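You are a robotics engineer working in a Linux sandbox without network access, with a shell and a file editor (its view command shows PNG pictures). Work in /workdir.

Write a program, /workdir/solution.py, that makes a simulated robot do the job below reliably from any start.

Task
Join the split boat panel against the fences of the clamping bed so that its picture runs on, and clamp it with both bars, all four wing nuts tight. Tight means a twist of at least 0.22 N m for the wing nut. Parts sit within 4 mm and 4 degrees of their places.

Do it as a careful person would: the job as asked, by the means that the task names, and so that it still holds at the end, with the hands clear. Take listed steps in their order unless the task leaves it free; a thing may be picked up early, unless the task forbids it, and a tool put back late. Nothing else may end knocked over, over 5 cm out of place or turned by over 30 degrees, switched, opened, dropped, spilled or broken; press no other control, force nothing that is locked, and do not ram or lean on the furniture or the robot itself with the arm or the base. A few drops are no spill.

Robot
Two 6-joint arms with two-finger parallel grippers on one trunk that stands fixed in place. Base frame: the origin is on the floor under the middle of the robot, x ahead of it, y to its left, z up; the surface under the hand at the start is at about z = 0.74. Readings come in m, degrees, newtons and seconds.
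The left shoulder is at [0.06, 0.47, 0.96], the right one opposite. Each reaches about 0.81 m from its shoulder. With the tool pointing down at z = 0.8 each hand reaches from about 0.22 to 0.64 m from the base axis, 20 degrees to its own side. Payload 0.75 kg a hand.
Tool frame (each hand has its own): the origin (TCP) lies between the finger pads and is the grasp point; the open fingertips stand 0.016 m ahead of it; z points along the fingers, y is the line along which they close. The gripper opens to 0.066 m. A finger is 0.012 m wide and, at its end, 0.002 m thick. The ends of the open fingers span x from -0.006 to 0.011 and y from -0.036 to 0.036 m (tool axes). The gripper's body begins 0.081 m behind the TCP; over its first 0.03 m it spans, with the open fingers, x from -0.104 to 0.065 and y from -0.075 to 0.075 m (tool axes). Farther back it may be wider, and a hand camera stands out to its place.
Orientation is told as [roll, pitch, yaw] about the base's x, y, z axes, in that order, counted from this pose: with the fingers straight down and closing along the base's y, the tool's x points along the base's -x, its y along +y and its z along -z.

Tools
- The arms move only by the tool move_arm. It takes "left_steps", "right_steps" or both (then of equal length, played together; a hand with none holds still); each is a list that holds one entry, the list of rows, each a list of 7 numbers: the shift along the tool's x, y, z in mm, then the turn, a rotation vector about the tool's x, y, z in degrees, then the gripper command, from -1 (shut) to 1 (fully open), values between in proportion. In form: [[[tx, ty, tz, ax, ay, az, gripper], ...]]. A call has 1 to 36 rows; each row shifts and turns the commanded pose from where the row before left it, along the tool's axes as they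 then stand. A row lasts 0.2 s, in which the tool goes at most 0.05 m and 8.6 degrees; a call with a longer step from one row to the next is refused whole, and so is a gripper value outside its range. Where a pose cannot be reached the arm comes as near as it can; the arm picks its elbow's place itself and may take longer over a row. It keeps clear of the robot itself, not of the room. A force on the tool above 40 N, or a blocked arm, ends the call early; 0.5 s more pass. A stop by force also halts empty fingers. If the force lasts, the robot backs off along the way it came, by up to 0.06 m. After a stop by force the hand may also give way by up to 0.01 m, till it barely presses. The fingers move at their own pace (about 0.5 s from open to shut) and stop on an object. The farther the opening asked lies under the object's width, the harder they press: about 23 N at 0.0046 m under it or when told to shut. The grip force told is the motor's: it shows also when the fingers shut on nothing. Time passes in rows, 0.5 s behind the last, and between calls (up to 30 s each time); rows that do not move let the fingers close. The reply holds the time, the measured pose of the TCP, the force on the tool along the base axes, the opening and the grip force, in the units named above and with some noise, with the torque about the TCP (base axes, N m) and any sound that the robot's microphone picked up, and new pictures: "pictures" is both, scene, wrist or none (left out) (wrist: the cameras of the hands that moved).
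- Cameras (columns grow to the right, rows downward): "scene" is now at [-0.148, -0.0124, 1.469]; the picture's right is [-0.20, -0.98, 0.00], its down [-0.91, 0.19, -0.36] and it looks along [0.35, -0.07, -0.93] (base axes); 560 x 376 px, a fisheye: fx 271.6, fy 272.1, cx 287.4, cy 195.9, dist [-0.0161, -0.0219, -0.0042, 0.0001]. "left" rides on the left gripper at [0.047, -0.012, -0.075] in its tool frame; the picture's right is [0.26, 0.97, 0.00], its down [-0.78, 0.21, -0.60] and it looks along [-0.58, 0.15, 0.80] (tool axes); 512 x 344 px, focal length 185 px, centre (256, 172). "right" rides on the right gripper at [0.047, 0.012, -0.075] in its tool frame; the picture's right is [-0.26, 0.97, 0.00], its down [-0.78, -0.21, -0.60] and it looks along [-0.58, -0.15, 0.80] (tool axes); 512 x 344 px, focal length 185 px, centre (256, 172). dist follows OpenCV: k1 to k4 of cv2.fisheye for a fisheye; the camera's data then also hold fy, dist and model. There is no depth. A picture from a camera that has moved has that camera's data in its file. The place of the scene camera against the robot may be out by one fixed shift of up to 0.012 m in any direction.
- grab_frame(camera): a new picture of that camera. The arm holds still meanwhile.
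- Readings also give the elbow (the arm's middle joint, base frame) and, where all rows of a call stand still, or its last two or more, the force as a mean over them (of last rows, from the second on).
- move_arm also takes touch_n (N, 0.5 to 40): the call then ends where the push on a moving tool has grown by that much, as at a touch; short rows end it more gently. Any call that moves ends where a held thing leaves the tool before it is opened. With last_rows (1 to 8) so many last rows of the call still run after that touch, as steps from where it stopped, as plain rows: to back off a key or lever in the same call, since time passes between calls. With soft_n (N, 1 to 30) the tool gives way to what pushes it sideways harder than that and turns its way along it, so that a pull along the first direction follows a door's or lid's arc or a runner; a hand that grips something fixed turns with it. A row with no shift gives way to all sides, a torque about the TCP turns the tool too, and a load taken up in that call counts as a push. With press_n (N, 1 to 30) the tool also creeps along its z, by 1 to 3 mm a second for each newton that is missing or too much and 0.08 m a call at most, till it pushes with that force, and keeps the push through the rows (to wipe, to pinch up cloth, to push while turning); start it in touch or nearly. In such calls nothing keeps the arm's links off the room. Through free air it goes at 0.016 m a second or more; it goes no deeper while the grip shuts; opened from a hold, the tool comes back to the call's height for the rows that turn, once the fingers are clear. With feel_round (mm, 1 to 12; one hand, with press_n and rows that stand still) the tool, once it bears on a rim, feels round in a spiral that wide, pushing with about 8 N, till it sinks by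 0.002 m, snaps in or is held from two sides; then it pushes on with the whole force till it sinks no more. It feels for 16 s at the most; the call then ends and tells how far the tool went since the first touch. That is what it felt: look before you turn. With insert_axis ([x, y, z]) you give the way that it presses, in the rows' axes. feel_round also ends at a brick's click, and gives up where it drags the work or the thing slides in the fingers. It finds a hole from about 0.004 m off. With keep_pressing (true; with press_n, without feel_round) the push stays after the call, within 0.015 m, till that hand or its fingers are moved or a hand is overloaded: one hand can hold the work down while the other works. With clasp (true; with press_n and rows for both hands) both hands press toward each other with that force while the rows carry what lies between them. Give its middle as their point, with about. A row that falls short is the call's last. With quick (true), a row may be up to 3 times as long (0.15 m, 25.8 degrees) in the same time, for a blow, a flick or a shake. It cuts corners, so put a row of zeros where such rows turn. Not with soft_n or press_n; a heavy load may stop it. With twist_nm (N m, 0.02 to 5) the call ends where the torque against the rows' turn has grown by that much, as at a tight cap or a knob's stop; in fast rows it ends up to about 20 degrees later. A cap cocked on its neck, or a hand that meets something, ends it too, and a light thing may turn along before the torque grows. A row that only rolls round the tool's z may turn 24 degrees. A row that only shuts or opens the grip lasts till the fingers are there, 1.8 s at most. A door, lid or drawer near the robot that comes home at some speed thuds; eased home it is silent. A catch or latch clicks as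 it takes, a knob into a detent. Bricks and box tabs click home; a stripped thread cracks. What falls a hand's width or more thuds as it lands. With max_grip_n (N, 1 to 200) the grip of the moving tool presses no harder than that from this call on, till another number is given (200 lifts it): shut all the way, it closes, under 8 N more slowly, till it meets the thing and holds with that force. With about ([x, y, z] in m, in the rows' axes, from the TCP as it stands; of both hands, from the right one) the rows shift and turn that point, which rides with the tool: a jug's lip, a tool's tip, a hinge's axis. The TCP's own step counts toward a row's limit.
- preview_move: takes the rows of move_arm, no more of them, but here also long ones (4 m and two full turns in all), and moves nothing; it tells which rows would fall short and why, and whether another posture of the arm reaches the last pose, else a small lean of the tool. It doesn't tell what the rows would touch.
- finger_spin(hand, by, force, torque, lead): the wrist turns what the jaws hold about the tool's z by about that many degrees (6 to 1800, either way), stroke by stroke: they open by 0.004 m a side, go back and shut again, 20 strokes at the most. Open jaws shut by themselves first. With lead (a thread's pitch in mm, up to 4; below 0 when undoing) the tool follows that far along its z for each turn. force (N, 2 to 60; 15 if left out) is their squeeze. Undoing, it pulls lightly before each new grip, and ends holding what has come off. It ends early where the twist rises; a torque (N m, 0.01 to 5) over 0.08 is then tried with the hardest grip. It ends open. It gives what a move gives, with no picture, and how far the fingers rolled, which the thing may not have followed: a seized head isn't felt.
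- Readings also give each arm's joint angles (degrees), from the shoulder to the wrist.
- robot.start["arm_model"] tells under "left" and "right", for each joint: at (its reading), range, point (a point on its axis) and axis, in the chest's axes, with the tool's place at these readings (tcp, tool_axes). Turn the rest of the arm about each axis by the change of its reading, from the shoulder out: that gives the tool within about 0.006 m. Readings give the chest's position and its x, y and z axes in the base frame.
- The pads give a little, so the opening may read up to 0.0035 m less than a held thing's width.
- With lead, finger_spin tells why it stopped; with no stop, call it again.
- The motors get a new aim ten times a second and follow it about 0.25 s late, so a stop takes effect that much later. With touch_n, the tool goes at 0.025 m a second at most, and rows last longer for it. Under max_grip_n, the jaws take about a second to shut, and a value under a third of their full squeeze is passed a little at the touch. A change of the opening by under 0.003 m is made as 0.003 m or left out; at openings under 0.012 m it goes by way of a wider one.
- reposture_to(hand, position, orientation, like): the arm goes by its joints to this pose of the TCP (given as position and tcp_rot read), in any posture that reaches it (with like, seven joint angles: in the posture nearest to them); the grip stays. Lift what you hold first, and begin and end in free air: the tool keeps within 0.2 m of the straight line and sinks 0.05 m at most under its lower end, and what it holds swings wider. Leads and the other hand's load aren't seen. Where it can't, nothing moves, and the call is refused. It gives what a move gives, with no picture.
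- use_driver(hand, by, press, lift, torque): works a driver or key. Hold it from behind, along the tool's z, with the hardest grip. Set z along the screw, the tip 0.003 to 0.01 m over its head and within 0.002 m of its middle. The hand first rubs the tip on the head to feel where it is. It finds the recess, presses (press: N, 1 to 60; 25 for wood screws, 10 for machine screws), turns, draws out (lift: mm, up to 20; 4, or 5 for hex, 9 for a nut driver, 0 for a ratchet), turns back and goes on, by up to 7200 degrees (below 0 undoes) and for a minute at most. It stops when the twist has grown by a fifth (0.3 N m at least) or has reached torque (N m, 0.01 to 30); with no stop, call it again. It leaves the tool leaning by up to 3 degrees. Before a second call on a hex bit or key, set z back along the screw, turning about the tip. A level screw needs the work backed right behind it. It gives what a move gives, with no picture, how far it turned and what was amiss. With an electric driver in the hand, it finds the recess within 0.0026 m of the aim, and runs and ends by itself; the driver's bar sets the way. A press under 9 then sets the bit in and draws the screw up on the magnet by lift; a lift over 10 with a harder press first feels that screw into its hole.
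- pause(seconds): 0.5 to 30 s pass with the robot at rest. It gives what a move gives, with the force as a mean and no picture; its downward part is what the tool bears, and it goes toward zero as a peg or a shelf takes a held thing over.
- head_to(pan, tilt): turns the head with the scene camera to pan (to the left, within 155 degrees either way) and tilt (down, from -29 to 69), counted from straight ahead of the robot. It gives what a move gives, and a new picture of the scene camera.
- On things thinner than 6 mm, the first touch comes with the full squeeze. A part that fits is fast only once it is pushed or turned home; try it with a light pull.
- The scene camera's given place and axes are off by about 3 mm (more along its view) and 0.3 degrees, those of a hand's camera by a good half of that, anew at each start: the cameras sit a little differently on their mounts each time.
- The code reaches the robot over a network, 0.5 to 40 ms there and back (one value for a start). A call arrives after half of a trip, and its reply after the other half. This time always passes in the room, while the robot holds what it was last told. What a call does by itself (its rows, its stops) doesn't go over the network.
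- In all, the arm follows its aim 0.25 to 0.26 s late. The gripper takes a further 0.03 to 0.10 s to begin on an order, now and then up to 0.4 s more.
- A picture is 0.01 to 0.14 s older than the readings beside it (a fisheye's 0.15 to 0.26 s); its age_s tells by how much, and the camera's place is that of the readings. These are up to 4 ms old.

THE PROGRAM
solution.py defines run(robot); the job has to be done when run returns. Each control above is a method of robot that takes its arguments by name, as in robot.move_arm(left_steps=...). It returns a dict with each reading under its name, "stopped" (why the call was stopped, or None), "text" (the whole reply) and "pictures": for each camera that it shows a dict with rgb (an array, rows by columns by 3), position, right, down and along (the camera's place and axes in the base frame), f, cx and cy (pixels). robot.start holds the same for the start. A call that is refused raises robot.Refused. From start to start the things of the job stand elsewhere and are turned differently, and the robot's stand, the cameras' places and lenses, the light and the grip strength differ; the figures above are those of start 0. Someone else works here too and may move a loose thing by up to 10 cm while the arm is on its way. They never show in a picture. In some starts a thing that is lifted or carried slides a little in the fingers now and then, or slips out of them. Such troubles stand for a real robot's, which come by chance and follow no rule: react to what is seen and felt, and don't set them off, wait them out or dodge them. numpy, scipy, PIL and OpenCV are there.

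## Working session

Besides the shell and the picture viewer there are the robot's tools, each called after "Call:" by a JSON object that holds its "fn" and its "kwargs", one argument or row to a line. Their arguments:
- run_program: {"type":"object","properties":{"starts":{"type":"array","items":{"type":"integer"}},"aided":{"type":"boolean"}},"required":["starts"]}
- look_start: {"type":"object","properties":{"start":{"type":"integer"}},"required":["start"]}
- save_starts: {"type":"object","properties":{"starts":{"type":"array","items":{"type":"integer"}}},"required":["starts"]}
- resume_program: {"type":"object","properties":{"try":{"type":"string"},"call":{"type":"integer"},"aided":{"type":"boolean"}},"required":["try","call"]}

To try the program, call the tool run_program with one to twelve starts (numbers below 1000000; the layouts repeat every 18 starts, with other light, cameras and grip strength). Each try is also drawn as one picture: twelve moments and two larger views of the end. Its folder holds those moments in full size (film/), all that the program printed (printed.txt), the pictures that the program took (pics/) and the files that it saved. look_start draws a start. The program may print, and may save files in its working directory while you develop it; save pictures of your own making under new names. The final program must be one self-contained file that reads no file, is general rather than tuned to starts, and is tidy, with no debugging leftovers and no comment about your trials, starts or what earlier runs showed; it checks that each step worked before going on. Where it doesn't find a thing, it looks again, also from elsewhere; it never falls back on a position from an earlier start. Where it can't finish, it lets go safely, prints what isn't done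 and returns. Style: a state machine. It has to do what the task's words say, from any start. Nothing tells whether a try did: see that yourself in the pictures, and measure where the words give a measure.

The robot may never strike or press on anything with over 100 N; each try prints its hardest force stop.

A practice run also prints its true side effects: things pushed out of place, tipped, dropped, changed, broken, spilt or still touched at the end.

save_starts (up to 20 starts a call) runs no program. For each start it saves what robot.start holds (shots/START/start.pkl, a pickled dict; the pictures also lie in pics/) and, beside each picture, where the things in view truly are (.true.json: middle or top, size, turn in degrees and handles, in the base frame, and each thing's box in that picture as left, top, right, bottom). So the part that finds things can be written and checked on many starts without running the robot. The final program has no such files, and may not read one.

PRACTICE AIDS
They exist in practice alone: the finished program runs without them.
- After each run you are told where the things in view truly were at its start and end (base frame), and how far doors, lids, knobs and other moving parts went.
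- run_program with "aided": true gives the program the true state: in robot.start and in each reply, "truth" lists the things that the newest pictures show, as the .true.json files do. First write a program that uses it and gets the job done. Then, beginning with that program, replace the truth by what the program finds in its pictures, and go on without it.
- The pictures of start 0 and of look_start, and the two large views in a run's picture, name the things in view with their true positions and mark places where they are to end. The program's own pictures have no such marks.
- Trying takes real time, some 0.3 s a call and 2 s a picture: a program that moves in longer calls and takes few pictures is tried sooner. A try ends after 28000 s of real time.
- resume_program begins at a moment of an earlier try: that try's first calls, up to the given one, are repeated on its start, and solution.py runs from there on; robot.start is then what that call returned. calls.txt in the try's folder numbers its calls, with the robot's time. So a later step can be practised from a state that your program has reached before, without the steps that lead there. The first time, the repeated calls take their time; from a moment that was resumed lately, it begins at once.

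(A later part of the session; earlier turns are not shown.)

View /workdir/v/a.png

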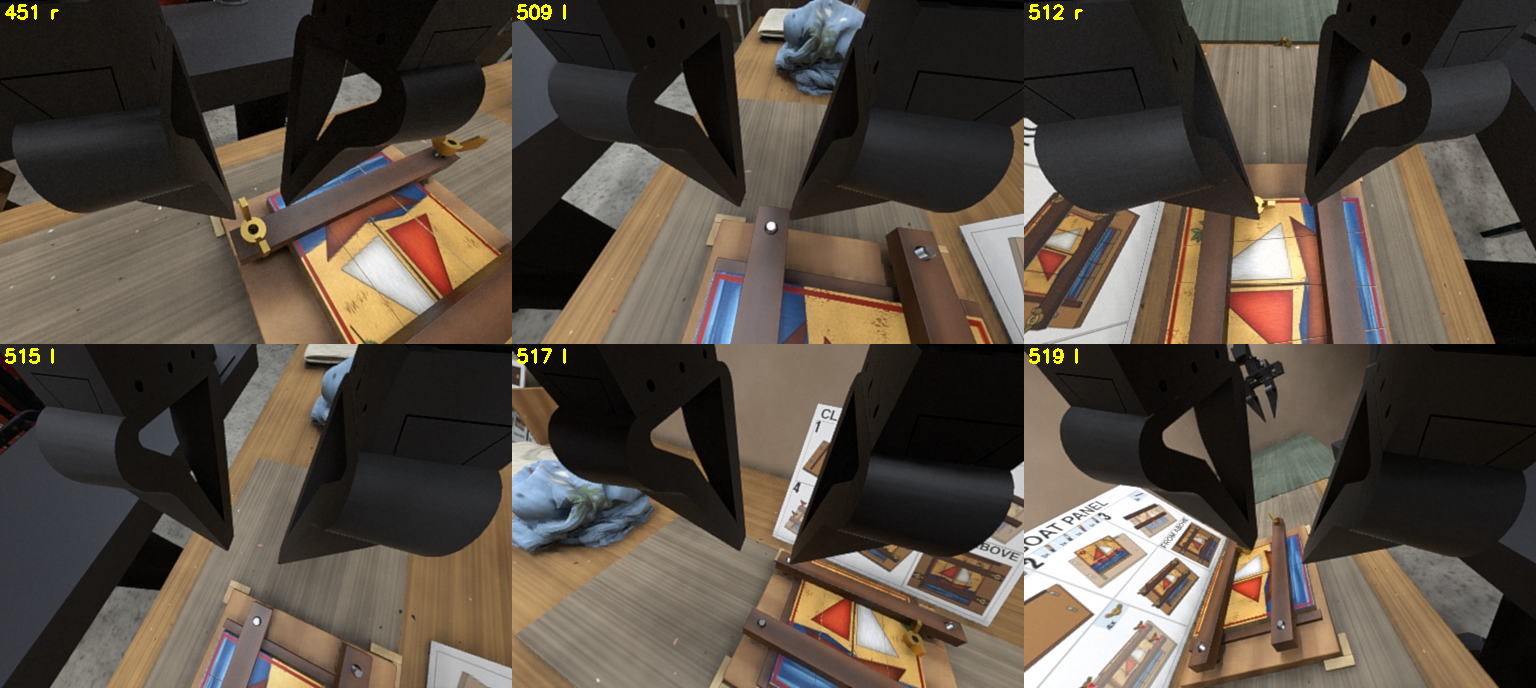

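```bash
cd /workdir; ls runs | tail -3; wc -l src/*.py; cat src/00_head.py src/10_solids.py src/20_things.py
```

```text
034_start69
035_start69
037_start68
   115 src/00_head.py
   125 src/10_solids.py
   142 src/20_things.py
   170 src/30_vision.py
    60 src/32_search.py
   156 src/34_find.py
   287 src/40_arm.py
   212 src/50_cell.py
   136 src/55_keep.py
   161 src/60_plan.py
   127 src/65_hands.py
   201 src/70_clamp.py
   252 src/90_job.py
  2144 total
"""Join the split boat panel on the clamping bed and clamp it with two bars and four wing nuts.

The program is a state machine (class Job).  Beneath it lie models of the things, a fit of those
models to camera pictures, and a layer that plans and plays moves of the two soft arms.
Poses are 4 x 4 matrices in the bed's frame, in metres; the drawings of the things are in mm.
"""
import functools
import itertools
from dataclasses import dataclass, field

import cv2
import numpy as np
from scipy.optimize import least_squares, linprog
from scipy.spatial.transform import Rotation

MM = 0.001
DEG = np.pi / 180
X, Y, Z = np.eye(3)
ORIGIN = np.eye(4)


# ------------------------------------------------------------------------------------ geometry

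def shift(x=0.0, y=0.0, z=0.0):
    """The pose that shifts.  Like turn and level, it makes a table of poses from a table of numbers."""
    pose = np.zeros(np.broadcast(x, y, z).shape + (4, 4)) + ORIGIN
    pose[..., 0, 3], pose[..., 1, 3], pose[..., 2, 3] = x, y, z
    return pose


def turn(axis, angle):
    """The pose that turns about the x, y or z axis (0, 1, 2)."""
    i, j = (axis + 1) % 3, (axis + 2) % 3
    pose = np.zeros(np.shape(angle) + (4, 4)) + ORIGIN
    pose[..., i, i] = pose[..., j, j] = np.cos(angle)
    pose[..., j, i] = np.sin(angle)
    pose[..., i, j] = -pose[..., j, i]
    return pose


def level(x, y, z, yaw):
    return shift(x, y, z) @ turn(2, yaw)


def to_pose(six):
    """The pose of a shift and a rotation vector."""
    pose = shift(*six[:3])
    pose[:3, :3] = cv2.Rodrigues(np.array(six[3:], float))[0]
    return pose


def to_six(pose):
    return np.r_[pose[:3, 3], Rotation.from_matrix(pose[:3, :3]).as_rotvec()]


def inverse(pose):
    back = np.eye(4)
    back[:3, :3] = pose[:3, :3].T
    back[:3, 3] = -pose[:3, :3].T @ pose[:3, 3]
    return back


def carry(pose, points):
    return np.asarray(points) @ pose[:3, :3].T + pose[:3, 3]


def frame(axes, origin):
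    """The pose with the given (nearly orthogonal) axes and origin."""
    u, _, v = np.linalg.svd(np.array(axes, float).T)
    pose = shift(*origin)
    pose[:3, :3] = u @ v
    return pose


def apart(a, b):
    """Distance and angle between two poses."""
    cosine = (np.sum(a[:3, :3] * b[:3, :3]) - 1) / 2
    return np.linalg.norm(a[:3, 3] - b[:3, 3]), np.arccos(np.clip(cosine, -1, 1))


def blend(a, b, part):
    return a @ to_pose(to_six(inverse(a) @ b) * part)


def unit(vectors):
    return vectors / (np.linalg.norm(vectors, axis=-1, keepdims=True) + 1e-12)


def wrap(angle, period=2 * np.pi):
    return (angle + period / 2) % period - period / 2


def heading(vector):
    return np.arctan2(vector[..., 1], vector[..., 0])


def lean_of(pose):
    """The angle between a pose's z axis and the vertical, up or down."""
    return np.arccos(np.minimum(np.abs(pose[..., 2, 2]), 1))


def every(*choices):
    """All combinations of the choices, one row of numbers for each list."""
    return np.array(list(itertools.product(*choices)), float).T


def box(x0, x1, y0, y1):
    return [(x0, y0), (x1, y0), (x1, y1), (x0, y1)]


def ring(x, y, radius, corners=16):
    angles = np.arange(corners) * 2 * np.pi / corners
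    return np.c_[x + radius * np.cos(angles), y + radius * np.sin(angles)]


# -------------------------------------------------------------------------------------- solids

PLAIN_CUES = np.array([[1, 0, 0], [0, 1, 1.8], [0, 0, 1]], np.float32)


def slab(outline, low, high, upper=None):
    """The corners of a body between two levels, from outlines in mm."""
    return [np.c_[shape, np.full(len(shape), z)] * MM
            for shape, z in ((outline, low), (outline if upper is None else upper, high))]


class Solid:
    """A convex body between two rings of corners.  `paint` may colour its two end faces."""

    def __init__(self, rings, top=(0, 0, 0), side=(0, 0, 0), smooth=False, paint=None):
        self.rings = lower, upper = np.array(rings)
        self.corners = np.r_[lower, upper]
        self.middle = self.corners.mean(0)
        self.radius = np.linalg.norm(self.corners - self.middle, axis=1).max()
        lower_next, upper_next = np.roll(self.rings, -1, 1)
        normals = np.r_[np.cross(upper_next - lower, upper - lower_next),
                        [np.cross(upper, upper_next).sum(0), np.cross(lower_next, lower).sum(0)]]
        self.normals = unit(normals) * np.sign(normals[-2] @ (upper[0] - self.middle))
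        self.offsets = (self.corners @ self.normals.T).max(0)
        self.top, self.side, self.paint = np.array(top, float), np.array(side, float), paint
        self.edges, count = [], len(lower)
        for i in range(count):
            j = (i + 1) % count
            self.edges += [(upper[i], upper[j], self.normals[[i, count]], False),
                           (lower[i], lower[j], self.normals[[i, count + 1]], False),
                           (lower[j], upper[j], self.normals[[i, j]], smooth)]

    def hit(self, origin, rays):
        """Distance along each ray (inf where it misses) and the face that it enters by."""
        slope = rays @ self.normals.T
        reach = (self.offsets - self.normals @ origin) / np.where(slope == 0, 1e-12, slope)
        entry = np.where(slope < 0, reach, 0)
        near = entry.max(1)
        met = (near > 0) & (near < np.where(slope < 0, np.inf, reach).min(1))
        return np.where(met, near, np.inf), entry.argmax(1)

    def gap(self, points):
        """A lower bound of each point's distance from the solid; negative inside."""
        return (points @ self.normals.T - self.offsets).max(-1)

    def skin(self, spacing):
        """Points spread over the surface."""
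        def between(a, b):
            return np.linspace(a, b, 2 + int(np.linalg.norm(b - a, axis=-1).max() / spacing))

        lower, upper = self.rings
        loops = [*between(lower, upper), *between(lower, lower.mean(0))[1:], *between(upper, upper.mean(0))[1:]]
        points = np.concatenate([between(a, b) for loop in loops for a, b in zip(loop, np.roll(loop, -1, 0))])
        points = np.r_[self.corners, points]
        return points[np.unique(np.round(points / (0.7 * spacing)), axis=0, return_index=True)[1]]


class Model:
    """A rigid thing: convex solids, and points along its edges and its painted lines.

    `cues` mixes the three tones into the channels in which the thing's edges are looked for.
    A shiny thing may show brighter or darker than what lies behind it.
    """

    def __init__(self, solids, lines=(), spacing=1.0, mesh=6.0, cues=PLAIN_CUES, shiny=False):
        self.solids, self.mesh, self.cues, self.shiny = solids, mesh, cues, shiny
        edges = [edge for solid in solids for edge in solid.edges]
        for line, z, normal in lines:
            corners = np.c_[line, np.full(len(line), z)] * MM
            edges += [(a, b, np.array([normal, normal]), False) for a, b in zip(corners, corners[1:])]
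        counts = [max(1, round(np.linalg.norm(b - a) / (spacing * MM))) for a, b, _, _ in edges]
        parts = np.concatenate([(np.arange(n) + 0.5) / n for n in counts])[:, None]
        start, end, self.faces, self.smooth = (np.repeat(np.array(c), counts, 0) for c in zip(*edges))
        self.points = start + (end - start) * parts
        self.tangents = unit(end - start)
        self.steps = np.linalg.norm(end - start, axis=1) / np.repeat(counts, counts)
        self.ranks = np.arange(len(parts)) * 0.618034 % 1
        self.corners = np.concatenate([solid.corners for solid in solids])
        self.low, self.high = self.corners.min(0), self.corners.max(0)

    def skin(self):
        return np.concatenate([solid.skin(self.mesh * MM) for solid in self.solids])

    def gap(self, points):
        return np.min([solid.gap(points) for solid in self.solids], 0)


def clearance(points, placed, enough=30 * MM):
    """How near points come to a list of (model, pose); gaps over `enough` are not told apart."""
    least = enough
    for model, pose in placed:
        local = carry(inverse(pose), points)
        local = local[((local > model.low - least) & (local < model.high + least)).all(1)]
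        if len(local):
            least = min(least, model.gap(local).min())
    return least


def cast(placed, origin, rays):
    """Follow unit rays into a list of (model, pose): distance, colour and which one each meets."""
    depth = np.full(len(rays), np.inf)
    colour = np.tile(np.array(TABLE_WOOD, float), (len(rays), 1))
    which = np.full(len(rays), -1)
    for number, (model, pose) in enumerate(placed):
        start, local = carry(inverse(pose), origin), rays @ pose[:3, :3]
        for solid in model.solids:
            toward = solid.middle - start
            least = np.sum(toward ** 2) - solid.radius ** 2
            tried = np.flatnonzero(local @ toward > (np.sqrt(least) if least > 0 else -np.inf))
            if not len(tried):
                continue
            reach, face = solid.hit(start, local[tried])
            nearer = reach < depth[tried]
            met, reach, face = tried[nearer], reach[nearer], face[nearer]
            depth[met], which[met] = reach, number
            light = np.clip(solid.normals @ pose[2, :3], 0, 1)[face, None]
            colour[met] = solid.side + (solid.top - solid.side) * light
            ends = face >= len(solid.normals) - 2
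            if solid.paint and ends.any():
                spots = (start + local[met[ends]] * reach[ends, None]) / MM
                colour[met[ends]] = solid.paint(spots, colour[met[ends]])
    return depth, colour, which


# -------------------------------------------------------------------------------------- things
# The bed's frame lies under its middle, on the work board; x points away from the robot.
# Every loose thing has its frame at its middle, a wing nut at the middle of its bearing face.

TABLE_WOOD, TABLE_GREEN = (146, 107, 64), (78, 82, 69)
BOARD_GREY = (112, 100, 84)
BED_WOOD, BED_SIDE = (180, 132, 85), (85, 58, 32)
DARK_WOOD, DARK_SIDE = (112, 76, 58), (48, 30, 20)
BAR_WOOD, HOLE_BLACK = (110, 89, 82), (22, 15, 12)
BLOCK_WOOD, BLOCK_SIDE = (185, 155, 105), (90, 72, 45)
STEEL = (105, 88, 72)
BRASS, BRASS_SIDE, BRASS_HOLE = (220, 170, 68), (105, 76, 26), (45, 32, 10)
SKY, SEA, HULL = (192, 147, 77), (86, 122, 156), (158, 90, 63)
SAIL_RED, SAIL_WHITE, LEAF = (187, 71, 50), (195, 190, 178), (120, 122, 62)
BORDER, CUT_FACE = (154, 74, 59), (82, 66, 38)

BOARD_DROP = 12          # the work board's thickness
BED_TOP, FENCE_TOP, STUD_TOP = 20, 27, 69
NEAR, FAR = -55, 55      # the bars' places
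STUDS = [(x, y) for x in (NEAR, FAR) for y in (115, -115)]
THICK = 20               # pieces and bars
BAR_WIDTH, BAR_LENGTH, HOLE_RADIUS = 26, 266, 4.8

# The panel as it lies against the fences: the cuts' y at its near and far ends, and its picture.
PIECE_NAMES = ('sun piece', 'red sail piece', 'white sail piece', 'sprig piece')
CUTS = [(84.8, 84.8), (37.3, 51), (5.5, -3.5), (-44, -35.5), (-82, -82)]
PANEL_X = 1.2
PICTURE = [
    (SEA, [(-26, 86), (-21, 45), (-18.5, 35), (-26, 4), (-28, -3), (-33, -52), (-29, -86), (-96, -86), (-96, 86)]),
    (HULL, [(-25, 63), (-25, 43), (-30, 2), (-20, -41), (-15.5, -63), (-50, -38), (-50, 41)]),
    (SAIL_RED, [(-12, 59), (-14.5, 6.5), (59, 6)]),
    (SAIL_WHITE, [(-14.5, -3.5), (71, -3.5), (-5, -55.5)]),
    (BORDER, box(89.6, 93.3, -80.4, 83)), (BORDER, box(-93.3, -89.6, -80.4, 83)),
    (BORDER, box(-93, 93, 79.3, 83)), (BORDER, box(-93, 93, -80.4, -76.7)),
    (SAIL_RED, ring(68, 63, 12.5)),
    (LEAF, [(86, -40), (86, -52), (44, -76), (36, -70), (38, -62), (68, -43)]),
]


def paint_panel(grain=4):
    """A function that gives the picture's colour at points of the panel."""
    canvas = np.full((200 * grain, 200 * grain, 3), SKY, np.uint8)
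    for colour, outline in PICTURE:
        corners = (np.array(outline, float)[:, ::-1] + 100) * grain - 0.5
        cv2.fillPoly(canvas, [np.round(corners * 16).astype(np.int32)], colour, shift=4)
    return lambda x, y: canvas[((x + 100) * grain).astype(int), ((y + 100) * grain).astype(int)]


def make_piece(left, right, picture=paint_panel()):
    """The model of the strip between two cuts, and its place on the bed."""
    middle = (sum(left) + sum(right)) / 4
    outline = np.array([(-95, left[0]), (-95, right[0]), (95, right[1]), (95, left[1])]) - (0, middle)

    def paint(spots, colour):
        return np.where(spots[:, 2:] > 0, picture(spots[:, 0], spots[:, 1] + middle), colour)

    solid = Solid(slab(outline, -THICK / 2, THICK / 2), (165, 135, 80), CUT_FACE, paint=paint)
    lines = []
    for _, shape in PICTURE[:-2]:
        for a, b in zip(shape, np.roll(shape, -1, 0)):
            line = np.linspace(a, b, 2 + int(np.linalg.norm(b - a))) - (0, middle)
            line = line[solid.gap(np.c_[line, np.zeros(len(line))] * MM) < -2 * MM]
            if len(line) > 1:
                lines.append((line[[0, -1]], THICK / 2, Z))
    return Model([solid], lines), shift(PANEL_X * MM, middle * MM, (BED_TOP + THICK / 2) * MM)


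def make_bar():
    def paint(spots, colour):
        return np.where(np.hypot(np.abs(spots[:, :1]) - 115, spots[:, 1:2]) < HOLE_RADIUS, HOLE_BLACK, colour)

    outline = box(-BAR_LENGTH / 2, BAR_LENGTH / 2, -BAR_WIDTH / 2, BAR_WIDTH / 2)
    rims = [(ring(x, 0, HOLE_RADIUS, 24)[np.arange(25) % 24], side * THICK / 2, side * Z)
            for x in (-115, 115) for side in (-1, 1)]
    return Model([Solid(slab(outline, -THICK / 2, THICK / 2), BAR_WOOD, DARK_SIDE, paint=paint)], rims,
                 cues=np.diag(np.float32([0.6, 1, 1])))


def make_nut():
    def paint(spots, colour):
        return np.where(np.hypot(spots[:, :1], spots[:, 1:2]) < 4, BRASS_HOLE, colour)

    wing = np.array([(8, 1.6), (13, 3.2), (21, 12.4), (21, 24), (14, 24), (7.4, 12)])
    solids = [Solid(slab(ring(0, 0, 9.3, 20), 0, 11), BRASS, BRASS_SIDE, smooth=True, paint=paint)]
    solids += [Solid(carry(turn(0, np.pi / 2), slab(wing * (side, 1), -2.1, 2.1)), BRASS, BRASS_SIDE)
               for side in (-1, 1)]
    rims = [(ring(0, 0, 4, 16)[np.arange(17) % 16], z, normal) for z, normal in ((0, -Z), (11, Z))]
    return Model(solids, rims, spacing=0.5, mesh=4, cues=np.diag(np.float32([0.5, 0, 1.3])), shiny=True)


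def make_bed():
    solids = [Solid(slab(box(-110, 110, -135, 135), 0, BED_TOP), BED_WOOD, BED_SIDE),
              Solid(slab(box(-100, 96.4, 85.2, 97.2), BED_TOP, FENCE_TOP), DARK_WOOD, DARK_SIDE),
              Solid(slab(box(96.4, 108.6, -104.4, 97.2), BED_TOP, FENCE_TOP), DARK_WOOD, DARK_SIDE)]
    solids += [Solid(slab(ring(x, y, 3.9, 12), BED_TOP, STUD_TOP), STEEL, STEEL, smooth=True) for x, y in STUDS]
    return Model(solids, spacing=2)


def make_board():
    solids = [Solid(slab(box(-180, 120, -400, 400), -BOARD_DROP, 0), BOARD_GREY, (55, 48, 40))]
    for x, y in itertools.product((-1, 1), repeat=2):
        solids += [Solid(slab(box(110.5 * x, 121 * x, 111.5 * y, 146.3 * y), 0, 7), BLOCK_WOOD, BLOCK_SIDE),
                   Solid(slab(box(86 * x, 110.5 * x, 135.5 * y, 146.3 * y), 0, 7), BLOCK_WOOD, BLOCK_SIDE)]
    return Model(solids, spacing=2)


def make_finger(side):
    """A finger in the tool's frame, with the gripper shut."""
    def section(x0, x1, y0, y1):
        return box(x0, x1, y0 * side, y1 * side)

    levels = [(15.5, section(-1, 9, 0, 2)), (-33, section(-21, 16, 4, 23)), (-43, section(-24, 18, 5, 24)),
              (-50, section(-22, 29, 6, 24)), (-58, section(-20, 29, 6, 24)), (-66, section(-18, 22, 7, 24))]
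    return Model([Solid(slab(back, low, high, front)) for (high, front), (low, back) in zip(levels, levels[1:])])


def make_palm():
    """The rest of the hand in the tool's frame: rail, the two cameras and the wrist."""
    return Model([Solid(slab(box(-27, 27, -72, 72), -108, -79)),
                  Solid(slab(box(27, 68, -24, 24), -98, -71)),
                  Solid(slab(box(-95, -27, -23, 23), -135, -96, box(-104, -60, -23, 23))),
                  Solid(slab(box(-30, 30, -30, 30), -220, -108))], spacing=50, mesh=12)


def make_surrounds():
    """The table, and room left for what stands on it behind the board and to its left."""
    return Model([*TABLE.solids,
                  Solid(slab(box(138, 420, -265, 305), -BOARD_DROP, 260, box(215, 420, -265, 305))),
                  Solid(slab(box(-110, 260, 445, 700), -BOARD_DROP, 130, box(-70, 220, 470, 620)))], spacing=500)


PIECES = {name: make_piece(*cuts) for name, cuts in zip(PIECE_NAMES, zip(CUTS, CUTS[1:]))}
BAR, NUT, BED, BOARD = make_bar(), make_nut(), make_bed(), make_board()
BENCH = Model(BED.solids + BOARD.solids, spacing=2)
FINGERS, PALM = {side: make_finger(side) for side in (-1, 1)}, make_palm()
NUT_MIDDLE = np.array([0, 0, 9.5]) * MM
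FOREARM = Model([Solid(slab(box(-35, 35, -35, 35), 0, 300))], spacing=50, mesh=25)
TABLE = Model([Solid(slab(box(-900, 900, -900, 900), -99, -BOARD_DROP))], spacing=500)
SURROUNDS = make_surrounds()
UNSEEN = Model([Solid(slab(box(-260, 220, -520, 520), 0, 75))], spacing=500)     # room for parts not yet found
```

```bash
cd /workdir; cat src/40_arm.py src/50_cell.py
```

```text
# ---------------------------------------------------------------------------------------- arms

DOWN = turn(1, np.pi)
SLACK = np.array([0.12, 1.05, 0.3, 0.1, 0.12, 0.08]) * DEG     # half of each joint's dead band
OFFSET_DOUBT = np.array([1.2, 0.7, 0.7, 2.5, 2.5, 3.0]) * DEG
MOUNT_DOUBT = np.r_[[2 * MM] * 3, [0.15 * DEG] * 3]
FULL_OPENING = 0.066
PAD = np.array([4, 0, 11]) * MM      # where the fingers grip, in the tool's frame


class Trouble(Exception):
    """A step did not go as planned."""


def aim(point, azimuth, lean, roll=0.0):
    """The tool at a point, its fingers leaning from straight down toward an azimuth."""
    return level(*point, azimuth) @ turn(1, np.pi - lean) @ turn(2, roll)


class Linkage:
    """The kinematics of one arm, taken from the robot's own description."""

    def __init__(self, start, side):
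        model = start['arm_model'][side]
        points, axes, at = np.array(model['point']), np.array(model['axis']), np.array(model['at']) * DEG
        used = [0, 1, 3, 4, 5, 6]
        self.low, self.high = np.array(model['range'])[used].T * DEG
        self.low[2], self.low[4] = 22 * DEG, 9 * DEG
        self.sense = np.sign(axes[0, 2])
        self.shoulder = points[1] + start['chest position']
        upper = points[3] - points[1]
        self.upper, self.fore = np.linalg.norm(upper), np.linalg.norm(points[5] - points[3])
        self.hand = np.linalg.norm(model['tcp'] - points[5])
        self.crank = np.arctan2(upper @ np.cross(axes[1], Z), upper[2]) - at[1]

    def elbow(self, q):
        upper = level(*self.shoulder, self.sense * q[0]) @ turn(1, q[1] + self.crank)
        return upper @ shift(z=self.upper) @ turn(1, q[2] - self.crank)

    def forward(self, q):
        wrist = self.elbow(q) @ shift(z=self.fore) @ turn(2, self.sense * q[3]) @ turn(1, q[4])
        return wrist @ turn(2, self.sense * q[5]) @ shift(z=self.hand)

    def backward(self, pose):
        """The joint angles of a pose or of a table of poses, elbow up; NaN out of reach."""
        wrist = pose[..., :3, 3] - pose[..., :3, 2] * self.hand - self.shoulder
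        cosine = (np.sum(wrist ** 2, -1) - self.upper ** 2 - self.fore ** 2) / (2 * self.upper * self.fore)
        bend, azimuth = np.arccos(np.where(np.abs(cosine) < 1, cosine, np.nan)), heading(wrist)
        slope = np.arctan2(np.hypot(wrist[..., 0], wrist[..., 1]), wrist[..., 2]) \
            - np.arctan2(self.fore * np.sin(bend), self.upper + self.fore * cosine)
        rest = turn(1, -slope - bend) @ turn(2, -azimuth) @ pose
        return np.stack([self.sense * azimuth, slope - self.crank, bend + self.crank,
                         self.sense * heading(rest[..., 2]), np.arccos(np.clip(rest[..., 2, 2], -1, 1)),
                         self.sense * np.arctan2(rest[..., 2, 1], -rest[..., 2, 0])], -1)


class Arm:
    """One arm.  Poses are true ones: the readings mended by the calibration."""

    def __init__(self, robot, side):
        self.robot, self.side = robot, side
        self.linkage = Linkage(robot.start, side)
        self.base, self.offsets, self.mount = np.eye(4), np.zeros(6), np.zeros(6)
        self.take(robot.start)
        self.camera = inverse(self.read) @ View(robot.start['pictures'][side]).pose
        self.opening, self.load, self.tint = FULL_OPENING, None, np.zeros(3)
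        self.restart()

    def take(self, reply):
        side = self.side
        self.read = shift(*reply[side + '_position'])
        self.read[:3, :3] = Rotation.from_euler('xyz', reply[side + '_tcp_rot'], degrees=True).as_matrix()
        self.read = self.read @ DOWN
        self.q = np.array(reply[side + '_joint angles'])[[0, 1, 3, 4, 5, 6]] * DEG
        self.width, self.squeeze = reply[side + '_width'], reply[side + '_finger_force']
        self.force, self.moment = (np.array(reply[side + name]) for name in ('_contact_force', '_moment'))
        exact = self.linkage.backward(self.read)
        if np.abs(exact - self.q).max() < 1 * DEG:
            self.q = exact

    def restart(self):
        """The command begins anew from where the arm is."""
        self.command, self.slack, self.bias = self.q.copy(), np.zeros(6), np.zeros(6)

    def mend(self, q, offsets):
        return self.linkage.forward(q + offsets) @ inverse(self.linkage.forward(q))

    @property
    def pose(self):
        return self.base @ self.mend(self.q, self.offsets) @ self.read

    @property
    def shoulder(self):
        return carry(self.base, self.linkage.shoulder)

    def reach(self, pose):
        """The joint readings at which the tool has a pose, and how far they keep inside their ranges."""
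        q = wrap(self.linkage.backward(inverse(self.base) @ pose) - self.offsets)
        spare = np.minimum(q - self.linkage.low, self.linkage.high - q) * (1, 2, 1, 1, 1, 1)
        return q, np.nan_to_num(spare.min(-1), nan=-1)

    def joints(self, pose, margin=3 * DEG):
        q, spare = self.reach(pose)
        return q if spare > margin else None

    def strain(self, poses):
        """How awkward each pose is for the arm; infinite where it is out of reach."""
        q, spare = self.reach(poses)
        cost = (lean_of(poses) / (45 * DEG)) ** 2 + 0.3 * (q[..., 3] / (60 * DEG)) ** 2 + 0.1 * (q[..., 5] / np.pi) ** 2
        cost += (np.maximum(55 * DEG - q[..., 2], 0) / (25 * DEG)) ** 2 + np.maximum(1 - spare / (15 * DEG), 0) ** 2
        return np.where(spare > 5 * DEG, cost, np.inf)

    def tool(self, q):
        return self.base @ self.linkage.forward(q + self.offsets)

    def eye(self, pose):
        """The hand camera's pose when the tool has that one."""
        return pose @ self.camera @ to_pose(self.mount)

    def parts(self, q, opening=None):
        """The arm's far end as a list of (model, pose)."""
        tool, half = self.tool(q), (self.width if opening is None else opening) / 2
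        return [*((model, tool @ shift(y=side * half)) for side, model in FINGERS.items()),
                (PALM, tool), (FOREARM, self.base @ self.linkage.elbow(q + self.offsets))]

    def room(self, q, obstacles, opening=None, load=None):
        """The clearance of the arm and of a load, (model, pose in the tool), at those joint angles."""
        parts = self.parts(q, opening) + ([(load[0], self.tool(q) @ load[1])] if load else [])
        return clearance(np.concatenate([carry(pose, model.skin) for model, pose in parts]), obstacles)

    def line(self, goal, start=None, step=10 * MM):
        """Joint angles along the straight way to a pose."""
        start = self.pose if start is None else start
        distance, angle = apart(start, goal)
        count = int(max(distance / step, angle / (5 * DEG))) + 1
        way = []
        for part in np.arange(1, count + 1) / count:
            pose = blend(start, goal, part)
            pose[:3, 3] = start[:3, 3] + (goal[:3, 3] - start[:3, 3]) * part
            way.append(self.joints(pose, margin=0.0))
        if any(q is None for q in way) or np.abs(np.diff(way, axis=0)).max(initial=0) > 45 * DEG:
            raise Trouble(f'the {self.side} arm cannot go that way')
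        return way

    def pace(self, way, speed, spin):
        """Spread a way of joint angles over rows."""
        way = [self.q, *way]
        fine = [self.q]
        for a, b in zip(way, way[1:]):
            count = int(np.abs(b - a).max() / (2 * DEG)) + 1
            fine += [a + (b - a) * part for part in np.arange(1, count + 1) / count]
        poses = [self.linkage.forward(q) for q in fine]
        rows = np.cumsum([0] + [np.max(np.divide(apart(a, b), (speed, spin))) + 1e-9
                                for a, b in zip(poses, poses[1:])])
        times = np.linspace(0, rows[-1], int(rows[-1]) + 2)[1:]
        return np.transpose([np.interp(times, rows, column) for column in np.transpose(fine)])

    def play(self, way, speed=40 * MM, spin=8 * DEG, rest=0, touching=False, **options):
        """Follow a way of joint angles, taking up each joint's dead band where it turns round."""
        began, expected, commands = self.q, self.q, [self.command]
        for q in self.pace(way, speed, spin):
            moves = np.abs(q - expected) > 0.03 * DEG
            self.slack = np.where(moves, np.sign(q - expected) * SLACK, self.slack)
            expected = np.where(moves, q, expected)
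            commands.append(np.where(moves, q + self.bias + self.slack, commands[-1]))
        reply = self.send(commands + commands[-1:] * rest, **options)
        if not touching and not reply['stopped']:
            lead = self.command - self.q
            moved = np.abs(self.q - began) > np.minimum(SLACK, 0.3 * DEG)
            self.bias = np.where(moved, lead - self.slack, np.clip(self.bias, lead - SLACK, lead + SLACK))
        return reply

    def send(self, commands, **options):
        """Play commanded joint angles as rows."""
        grip = float(np.clip(2 * self.opening / FULL_OPENING - 1, -1, 1))
        rows, poses = [], [self.linkage.forward(q) for q in commands]
        for a, b in zip(poses, poses[1:]):
            step = to_six(inverse(a) @ b)
            turning = np.linalg.norm(step[3:]) / (8.5 * DEG)
            if np.linalg.norm(step[:5]) < 1e-6:
                step[:5], turning = 0, abs(step[5]) / (23.5 * DEG)
            count = int(max(np.linalg.norm(step[:3]) / 0.049, turning)) + 1
            for k in range(count):
                part = to_pose(np.r_[0, 0, 0, step[3:] * k / count])[:3, :3].T @ step[:3]
                rows.append([*(part / count / MM).tolist(), *(step[3:] / count / DEG).tolist(), grip])
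        for first in range(0, len(rows), 36):
            reply = self.robot.move_arm(**{self.side + '_steps': [rows[first:first + 36]]}, **options)
            self.take(reply)
            if reply['stopped']:
                self.restart()
                return reply
        self.command = commands[-1]
        return reply

    def slide(self, goal, speed=20 * MM, **options):
        """Go straight to a pose."""
        reply = self.play(self.line(goal), speed, **options)
        if reply['stopped']:
            raise Trouble(f'the {self.side} arm was stopped: {reply["stopped"]}')

    def settle(self, goal, within=1.5 * MM, tries=3):
        """Creep up to a pose until the readings agree with it."""
        for _ in range(tries):
            distance, angle = apart(self.pose, goal)
            if distance < within and angle < 1 * DEG:
                return
            self.slide(goal, 12 * MM, rest=1)
        if apart(self.pose, goal)[0] > 7 * MM:
            raise Trouble(f'the {self.side} hand is held up')

    def haul(self, goal):
        """Drag what the fingers hold toward a pose, the command running ahead as far as it must; then ease off."""
        way = self.line(goal, step=15 * MM)
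        for q in way + way[-1:] * 4:
            if apart(self.pose, goal)[0] > 5 * MM:
                if self.send(np.linspace(self.command, self.command + q - self.q, 4))['stopped']:
                    break
        self.ease(4)

    def ease(self, rows=1):
        """Take the command to the middle of the dead bands, so that the arm stays put when it is shaken."""
        self.send(np.linspace(self.command, self.q + self.bias, rows + 1))
        self.slack = np.zeros(6)

    def finely(self, goal, point):
        """Joint angles that put a point of the tool where a pose has it, by wrist and shoulder alone."""
        free = np.eye(6)[[1, 3, 4, 5]]

        def error(change):
            tool = self.tool(self.q + change @ free)
            return np.r_[carry(tool, point) - carry(goal, point), 0.1 * to_six(tool @ inverse(goal))[5]]

        guess = free @ (self.reach(goal)[0] - self.q)
        return self.q + least_squares(error, np.nan_to_num(guess), method='lm').x @ free

    def take_aim(self, goal, point, within=0.2 * MM, tries=4):
        """Turn the wrist so that lowering the shoulder will bring a point of the tool to its place."""
        for _ in range(tries):
            q = self.finely(goal, point)
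            if np.abs(q - self.q)[3:].max() < within / self.linkage.hand:
                return
            self.play([np.r_[self.q[:3], q[3:]]], 4 * MM, rest=1)

    def dip(self, point, height, speed=3 * MM, touching=True):
        """Bring a point of the tool toward a height by the shoulder alone; the height that it gets to."""
        here = carry(self.pose, point)
        q = self.q + np.eye(6)[1] * (here[2] - height) / np.linalg.norm((here - self.shoulder)[:2])
        self.play([q], speed, rest=1, touching=touching)
        return carry(self.pose, point)[2]

    def roll(self, angle, pace=23 * DEG, rest=0, **options):
        """Turn the hand about its fingers by the last joint alone; above 0 is clockwise from above."""
        parts = np.r_[np.linspace(0, 1, 2 + int(abs(angle) / pace)), np.ones(rest)]
        return self.send(self.command + np.outer(parts, np.eye(6)[5]) * self.linkage.sense * angle, **options)

    @property
    def rolled(self):
        return self.linkage.sense * self.q[5]

    @property
    def twist(self):
        """The torque against a clockwise roll."""
        return -self.moment @ self.read[:3, 2]

    def grip(self, opening, rest=1, **options):
        self.opening = opening
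        return self.send([self.command] * (1 + rest), **options)

    def look(self, in_the_way):
        """A picture of the hand's camera, with the fingers and these other parts masked."""
        view = View(self.robot.grab_frame(camera=self.side)['pictures'][self.side])
        view.read, view.q = view.pose, self.q
        view.pose = self.base @ self.camera_pose(view, self.offsets, self.mount)
        covered = np.zeros(view.free.shape, np.uint8)
        for model, pose in self.parts(self.q)[:2] + in_the_way:
            for solid in model.solids:
                corners = carry(inverse(view.pose) @ pose, solid.corners)
                if corners[:, 2].min() > 5 * MM:
                    outline = np.clip(view.pixels(corners), -9999, 9999).astype(np.int32)
                    cv2.fillConvexPoly(covered, cv2.convexHull(outline), 1)
        view.free = cv2.dilate(covered, np.ones((7, 7), np.uint8)) == 0
        return view

    def camera_pose(self, view, offsets, mount):
        return self.mend(view.q, offsets) @ view.read @ to_pose(mount)


# ----------------------------------------------------------------------------- moving and seeing

TABLE_HEIGHT = 0.74
LEVERS = np.array([3, 3, 2, 1.2, 1.2, 0.6])     # how much each joint moves the hand


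@dataclass(eq=False)
class Thing:
    """A loose part."""
    name: str
    model: Model
    pose: np.ndarray = None     # where it was last seen or put
    known: bool = False         # it is believed to be there still
    close: bool = False         # that has been seen from close by
    grip: np.ndarray = None     # its pose in the tool's frame, while it is held
    troubles: int = 0           # how often a step with it has gone wrong
    checks: int = 0             # how often it has been measured at its place
    strokes: int = 0            # how often a nut has been given half a turn
    seatings: int = 0           # how often a nut has been turned till it was tight
    tight: bool = False


class Cell:
    """The two arms and what is known of the bench: moves that keep clear, looks and calibration."""

    def __init__(self, robot, things):
        self.robot = robot
        self.arms = [Arm(robot, 'left'), Arm(robot, 'right')]
        self.things = things
        self.set_base(shift(-0.6, 0, -TABLE_HEIGHT - BOARD_DROP * MM))

    def set_base(self, pose):
        self.base = pose
        for arm in self.arms:
            arm.base = pose

    @property
    def bed_distance(self):
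        """How far ahead of the robot the bed stands."""
        return inverse(self.base)[0, 3]

    def other(self, arm):
        return self.arms[arm is self.arms[0]]

    def nearest_arm(self, point):
        return min(self.arms, key=lambda arm: np.linalg.norm(arm.shoulder - point))

    def placed(self, *but):
        """The bench and the things whose places are known, as (model, pose)."""
        for arm in self.arms:
            if arm.load:
                arm.load.pose = arm.pose @ arm.load.grip
        return [(BENCH, ORIGIN)] + [(thing.model, thing.pose) for thing in self.things
                                    if thing.known and thing not in but]

    def obstacles(self, arm, *but):
        other = self.other(arm)
        return self.placed(arm.load, *but) + [(SURROUNDS, ORIGIN)] + other.parts(other.q)

    def route(self, arm, goal):
        """A clear way to joint angles, as a list of joint angles; None if none is found."""
        obstacles, load = self.obstacles(arm), arm.load and (arm.load.model, arm.load.grip)

        def rise(q):
            way, room = [q], arm.room(q, obstacles, load=load)
            while room < 24 * MM and len(way) < 7:
                higher = arm.joints(shift(z=10 * MM) @ arm.tool(way[-1]), 0.0)
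                if higher is None or (more := arm.room(higher, obstacles, load=load)) < room - 1 * MM:
                    break
                way, room = [*way, higher], more
            return way, (arm.tool(way[-1]), room)

        def clear(a, b):
            for q in np.linspace(a, b, 2 + int(np.abs((b - a) * LEVERS).max() / (5 * DEG))):
                needed = min(room - 2 * MM + 0.15 * apart(arm.tool(q), end)[0] for end, room in ends)
                if arm.room(q, obstacles, load=load) < min(needed, 20 * MM):
                    return False
            return True

        def raised(q, angle):
            return np.minimum(q + np.array([0, -1, 0.3, 0, 0.4, 0]) * angle * DEG, arm.linkage.high - 2 * DEG)

        (up, down), ends = zip(rise(arm.q), rise(goal))
        for first, second in ((0, 0), (8, 8), (16, 16), (25, 25), (0, 16), (16, 0), (40, 40)):
            way = [up[-1], raised(up[-1], first), raised(down[-1], second), down[-1]]
            if all(clear(a, b) for a, b in zip(way, way[1:])):
                return up[1:] + way[1:3] + down[::-1]
        return None

    def travel(self, arm, goal, rest=1):
        arm.base = self.base
        way = None if goal is None else self.route(arm, goal)
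        if way is None:
            raise Trouble(f'no clear way for the {arm.side} arm')
        if arm.play(way, rest=rest)['stopped'] or apart(arm.pose, arm.tool(goal))[0] > 30 * MM:
            raise Trouble(f'the {arm.side} arm was held up on its way')

    def park(self, arm):
        goal = arm.linkage.backward(aim(arm.linkage.shoulder + (0.3, 0, 0.05), 0, 0))
        if np.abs(goal - arm.q)[:5].max() > 5 * DEG:
            self.travel(arm, np.r_[goal[:5], np.clip(arm.q[5], -2, 2)])

    def call_on(self, arm):
        """Make room for an arm."""
        self.park(self.other(arm))
        return arm

    def viewpoints(self, arm, point, distances, leans=(0, 15, 30, 45, 60), row=70):
        """Joint angles from which the hand camera sees a point over the fingertips."""
        ray = unit(arm.camera[:3, :3] @ (0, (row - 172) / 185, 1))
        outward = heading(point - arm.shoulder)
        found = []
        for distance, lean, roll in itertools.product(distances, leans, range(-180, 180, 30)):
            for azimuth in (0, -50, 50) if lean else (0,):
                pose = aim(point, outward + azimuth * DEG, lean * DEG, (roll + azimuth) * DEG)
                found.append(arm.joints(pose @ shift(*(-ray * distance - arm.camera[:3, 3])), 6 * DEG))
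        return [q for q in found if q is not None]

    def look_at(self, arm, point, distance, unlike=(), wary=False):
        """A picture of a point from well above, and from another side than in the views `unlike`."""
        def cost(q):
            way = unit(arm.eye(arm.tool(q))[:3, 3] - point)
            alike = max((way @ unit(view.pose[:3, 3] - point) for view in unlike), default=0)
            return 3 * (1 - way[2]) + 15 * max(alike - 0.85, 0) + 0.25 * np.abs((q - arm.q) * LEVERS).max()

        obstacles = self.obstacles(arm) + [(UNSEEN, ORIGIN)] * wary
        for farther in (1, 1.4, 2):
            for q in sorted(self.viewpoints(arm, point, [distance * farther]), key=cost):
                if arm.room(q, obstacles) > 20 * MM and self.route(arm, q):
                    self.travel(arm, q, rest=2)
                    return self.look(arm)
        raise Trouble(f'the {arm.side} camera has no place to look from')

    def look(self, arm):
        """A picture, with its light and colour cast judged from the bench."""
        other = self.other(arm)
        view = arm.look(other.parts(other.q))
        pixels = np.stack(np.meshgrid(np.arange(4, 512, 8.0), np.arange(4, 344, 8.0)), -1)
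        _, colours, which = cast(self.placed(), view.pose[:3, 3], view.rays(pixels))
        bare = (which == 0) & view.shows(pixels).ravel()
        if bare.sum() > 60:
            arm.tint = np.median(tone(view.sample(pixels, 2.0)).reshape(-1, 3)[bare] - tone(colours[bare]), 0)
        view.tint = arm.tint
        return view

    def find_bench(self):
        """The bench's rough place, from the scene camera."""
        for arm in self.arms:
            self.park(arm)
        for pan, tilt in ((0, 45), (25, 55), (-25, 35)):
            view = View(self.robot.head_to(pan=pan, tilt=tilt)['pictures']['scene'])
            chart = Chart([view], shift(0.55, 0, TABLE_HEIGHT + 30 * MM), (0.4, 0.6), 5 * MM)
            score, pose = chart.correlate(BENCH, (0.14, 0.17), np.arange(-30, 31, 3) * DEG)
            if score > 0.36:
                self.set_base(shift(z=18 * MM) @ inverse(pose))
                return
        raise Trouble('the clamping bed is not to be seen')

    def calibrate(self, count=9):
        """Find the bench's place and the errors of the arms' readings from pictures, and return these."""
        sightings = []
        for arm in self.arms:
            self.call_on(arm)
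            obstacles = self.obstacles(arm) + [(UNSEEN, ORIGIN)]
            free = np.array([q for q in self.viewpoints(arm, np.zeros(3), (0.25, 0.33))
                             if unit(arm.eye(arm.tool(q))[:3, 3])[2] > 0.68 and arm.room(q, obstacles) > 28 * MM])
            chosen = [min(free, key=lambda q: arm.eye(arm.tool(q))[2, 2])]
            while len(chosen) < count:
                spread = np.linalg.norm((free[:, None] - chosen) * LEVERS, axis=2).min(1)
                chosen.append(free[spread.argmax()])
            for q in chosen[:1] + sorted(chosen[1:], key=lambda q: q[5]):
                self.travel(arm, q, rest=2)
                view = self.look(arm)
                fit = fit_pose([view], BENCH, ORIGIN, belief(30, 5), scales=(7, 5, 3, 2, 1, 1))
                if fit.share > 0.35:
                    sightings.append((arm, view, inverse(view.pose) @ fit.pose, fit.information))
                    self.adjust(sightings)
            if sum(seen_by is arm for seen_by, *_ in sightings) < count / 2:
                raise Trouble(f'the {arm.side} camera does not make out the bed')
        for arm, view, *_ in sightings:
            view.pose = self.base @ arm.camera_pose(view, arm.offsets, arm.mount)
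        return [view for _, view, *_ in sightings]

    def adjust(self, sightings):
        """The least-squares calibration."""
        floor = np.diag(np.r_[[0.2 * MM] * 3, [0.04 * DEG] * 3] ** 2)
        weights = [np.linalg.inv(np.linalg.cholesky(np.linalg.inv(information + np.eye(6)) + floor))
                   for *_, information in sightings]
        doubt = np.r_[OFFSET_DOUBT, MOUNT_DOUBT, OFFSET_DOUBT, MOUNT_DOUBT, 0.03, 0.03, 0.005, 0.008, 0.008, 0.1]
        known = np.r_[np.ravel([(arm.offsets, arm.mount) for arm in self.arms]), to_six(inverse(self.base))]
        prior = np.r_[np.zeros(24), known[24:26], TABLE_HEIGHT + BOARD_DROP * MM, 0, 0, known[29]]

        def misfits(values):
            values = prior + values * doubt
            errors = []
            for (arm, view, seen, _), weight in zip(sightings, weights):
                offsets, mount = values[:24].reshape(2, 2, 6)[self.arms.index(arm)]
                expected = inverse(arm.camera_pose(view, offsets, mount)) @ to_pose(values[24:])
                errors.append(weight @ to_six(inverse(seen) @ expected))
            return np.array(errors)

        def robust(values):
            errors = misfits(values)
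            return np.r_[(errors / (1 + np.mean(errors ** 2, 1, keepdims=True) / 4) ** 0.25).ravel(), values]

        best = least_squares(robust, (known - prior) / doubt, method='lm', ftol=1e-4).x
        values = prior + best * doubt
        for arm, (offsets, mount) in zip(self.arms, values[:24].reshape(2, 2, 6)):
            arm.offsets, arm.mount = offsets, mount
        self.set_base(inverse(to_pose(values[24:])))
```

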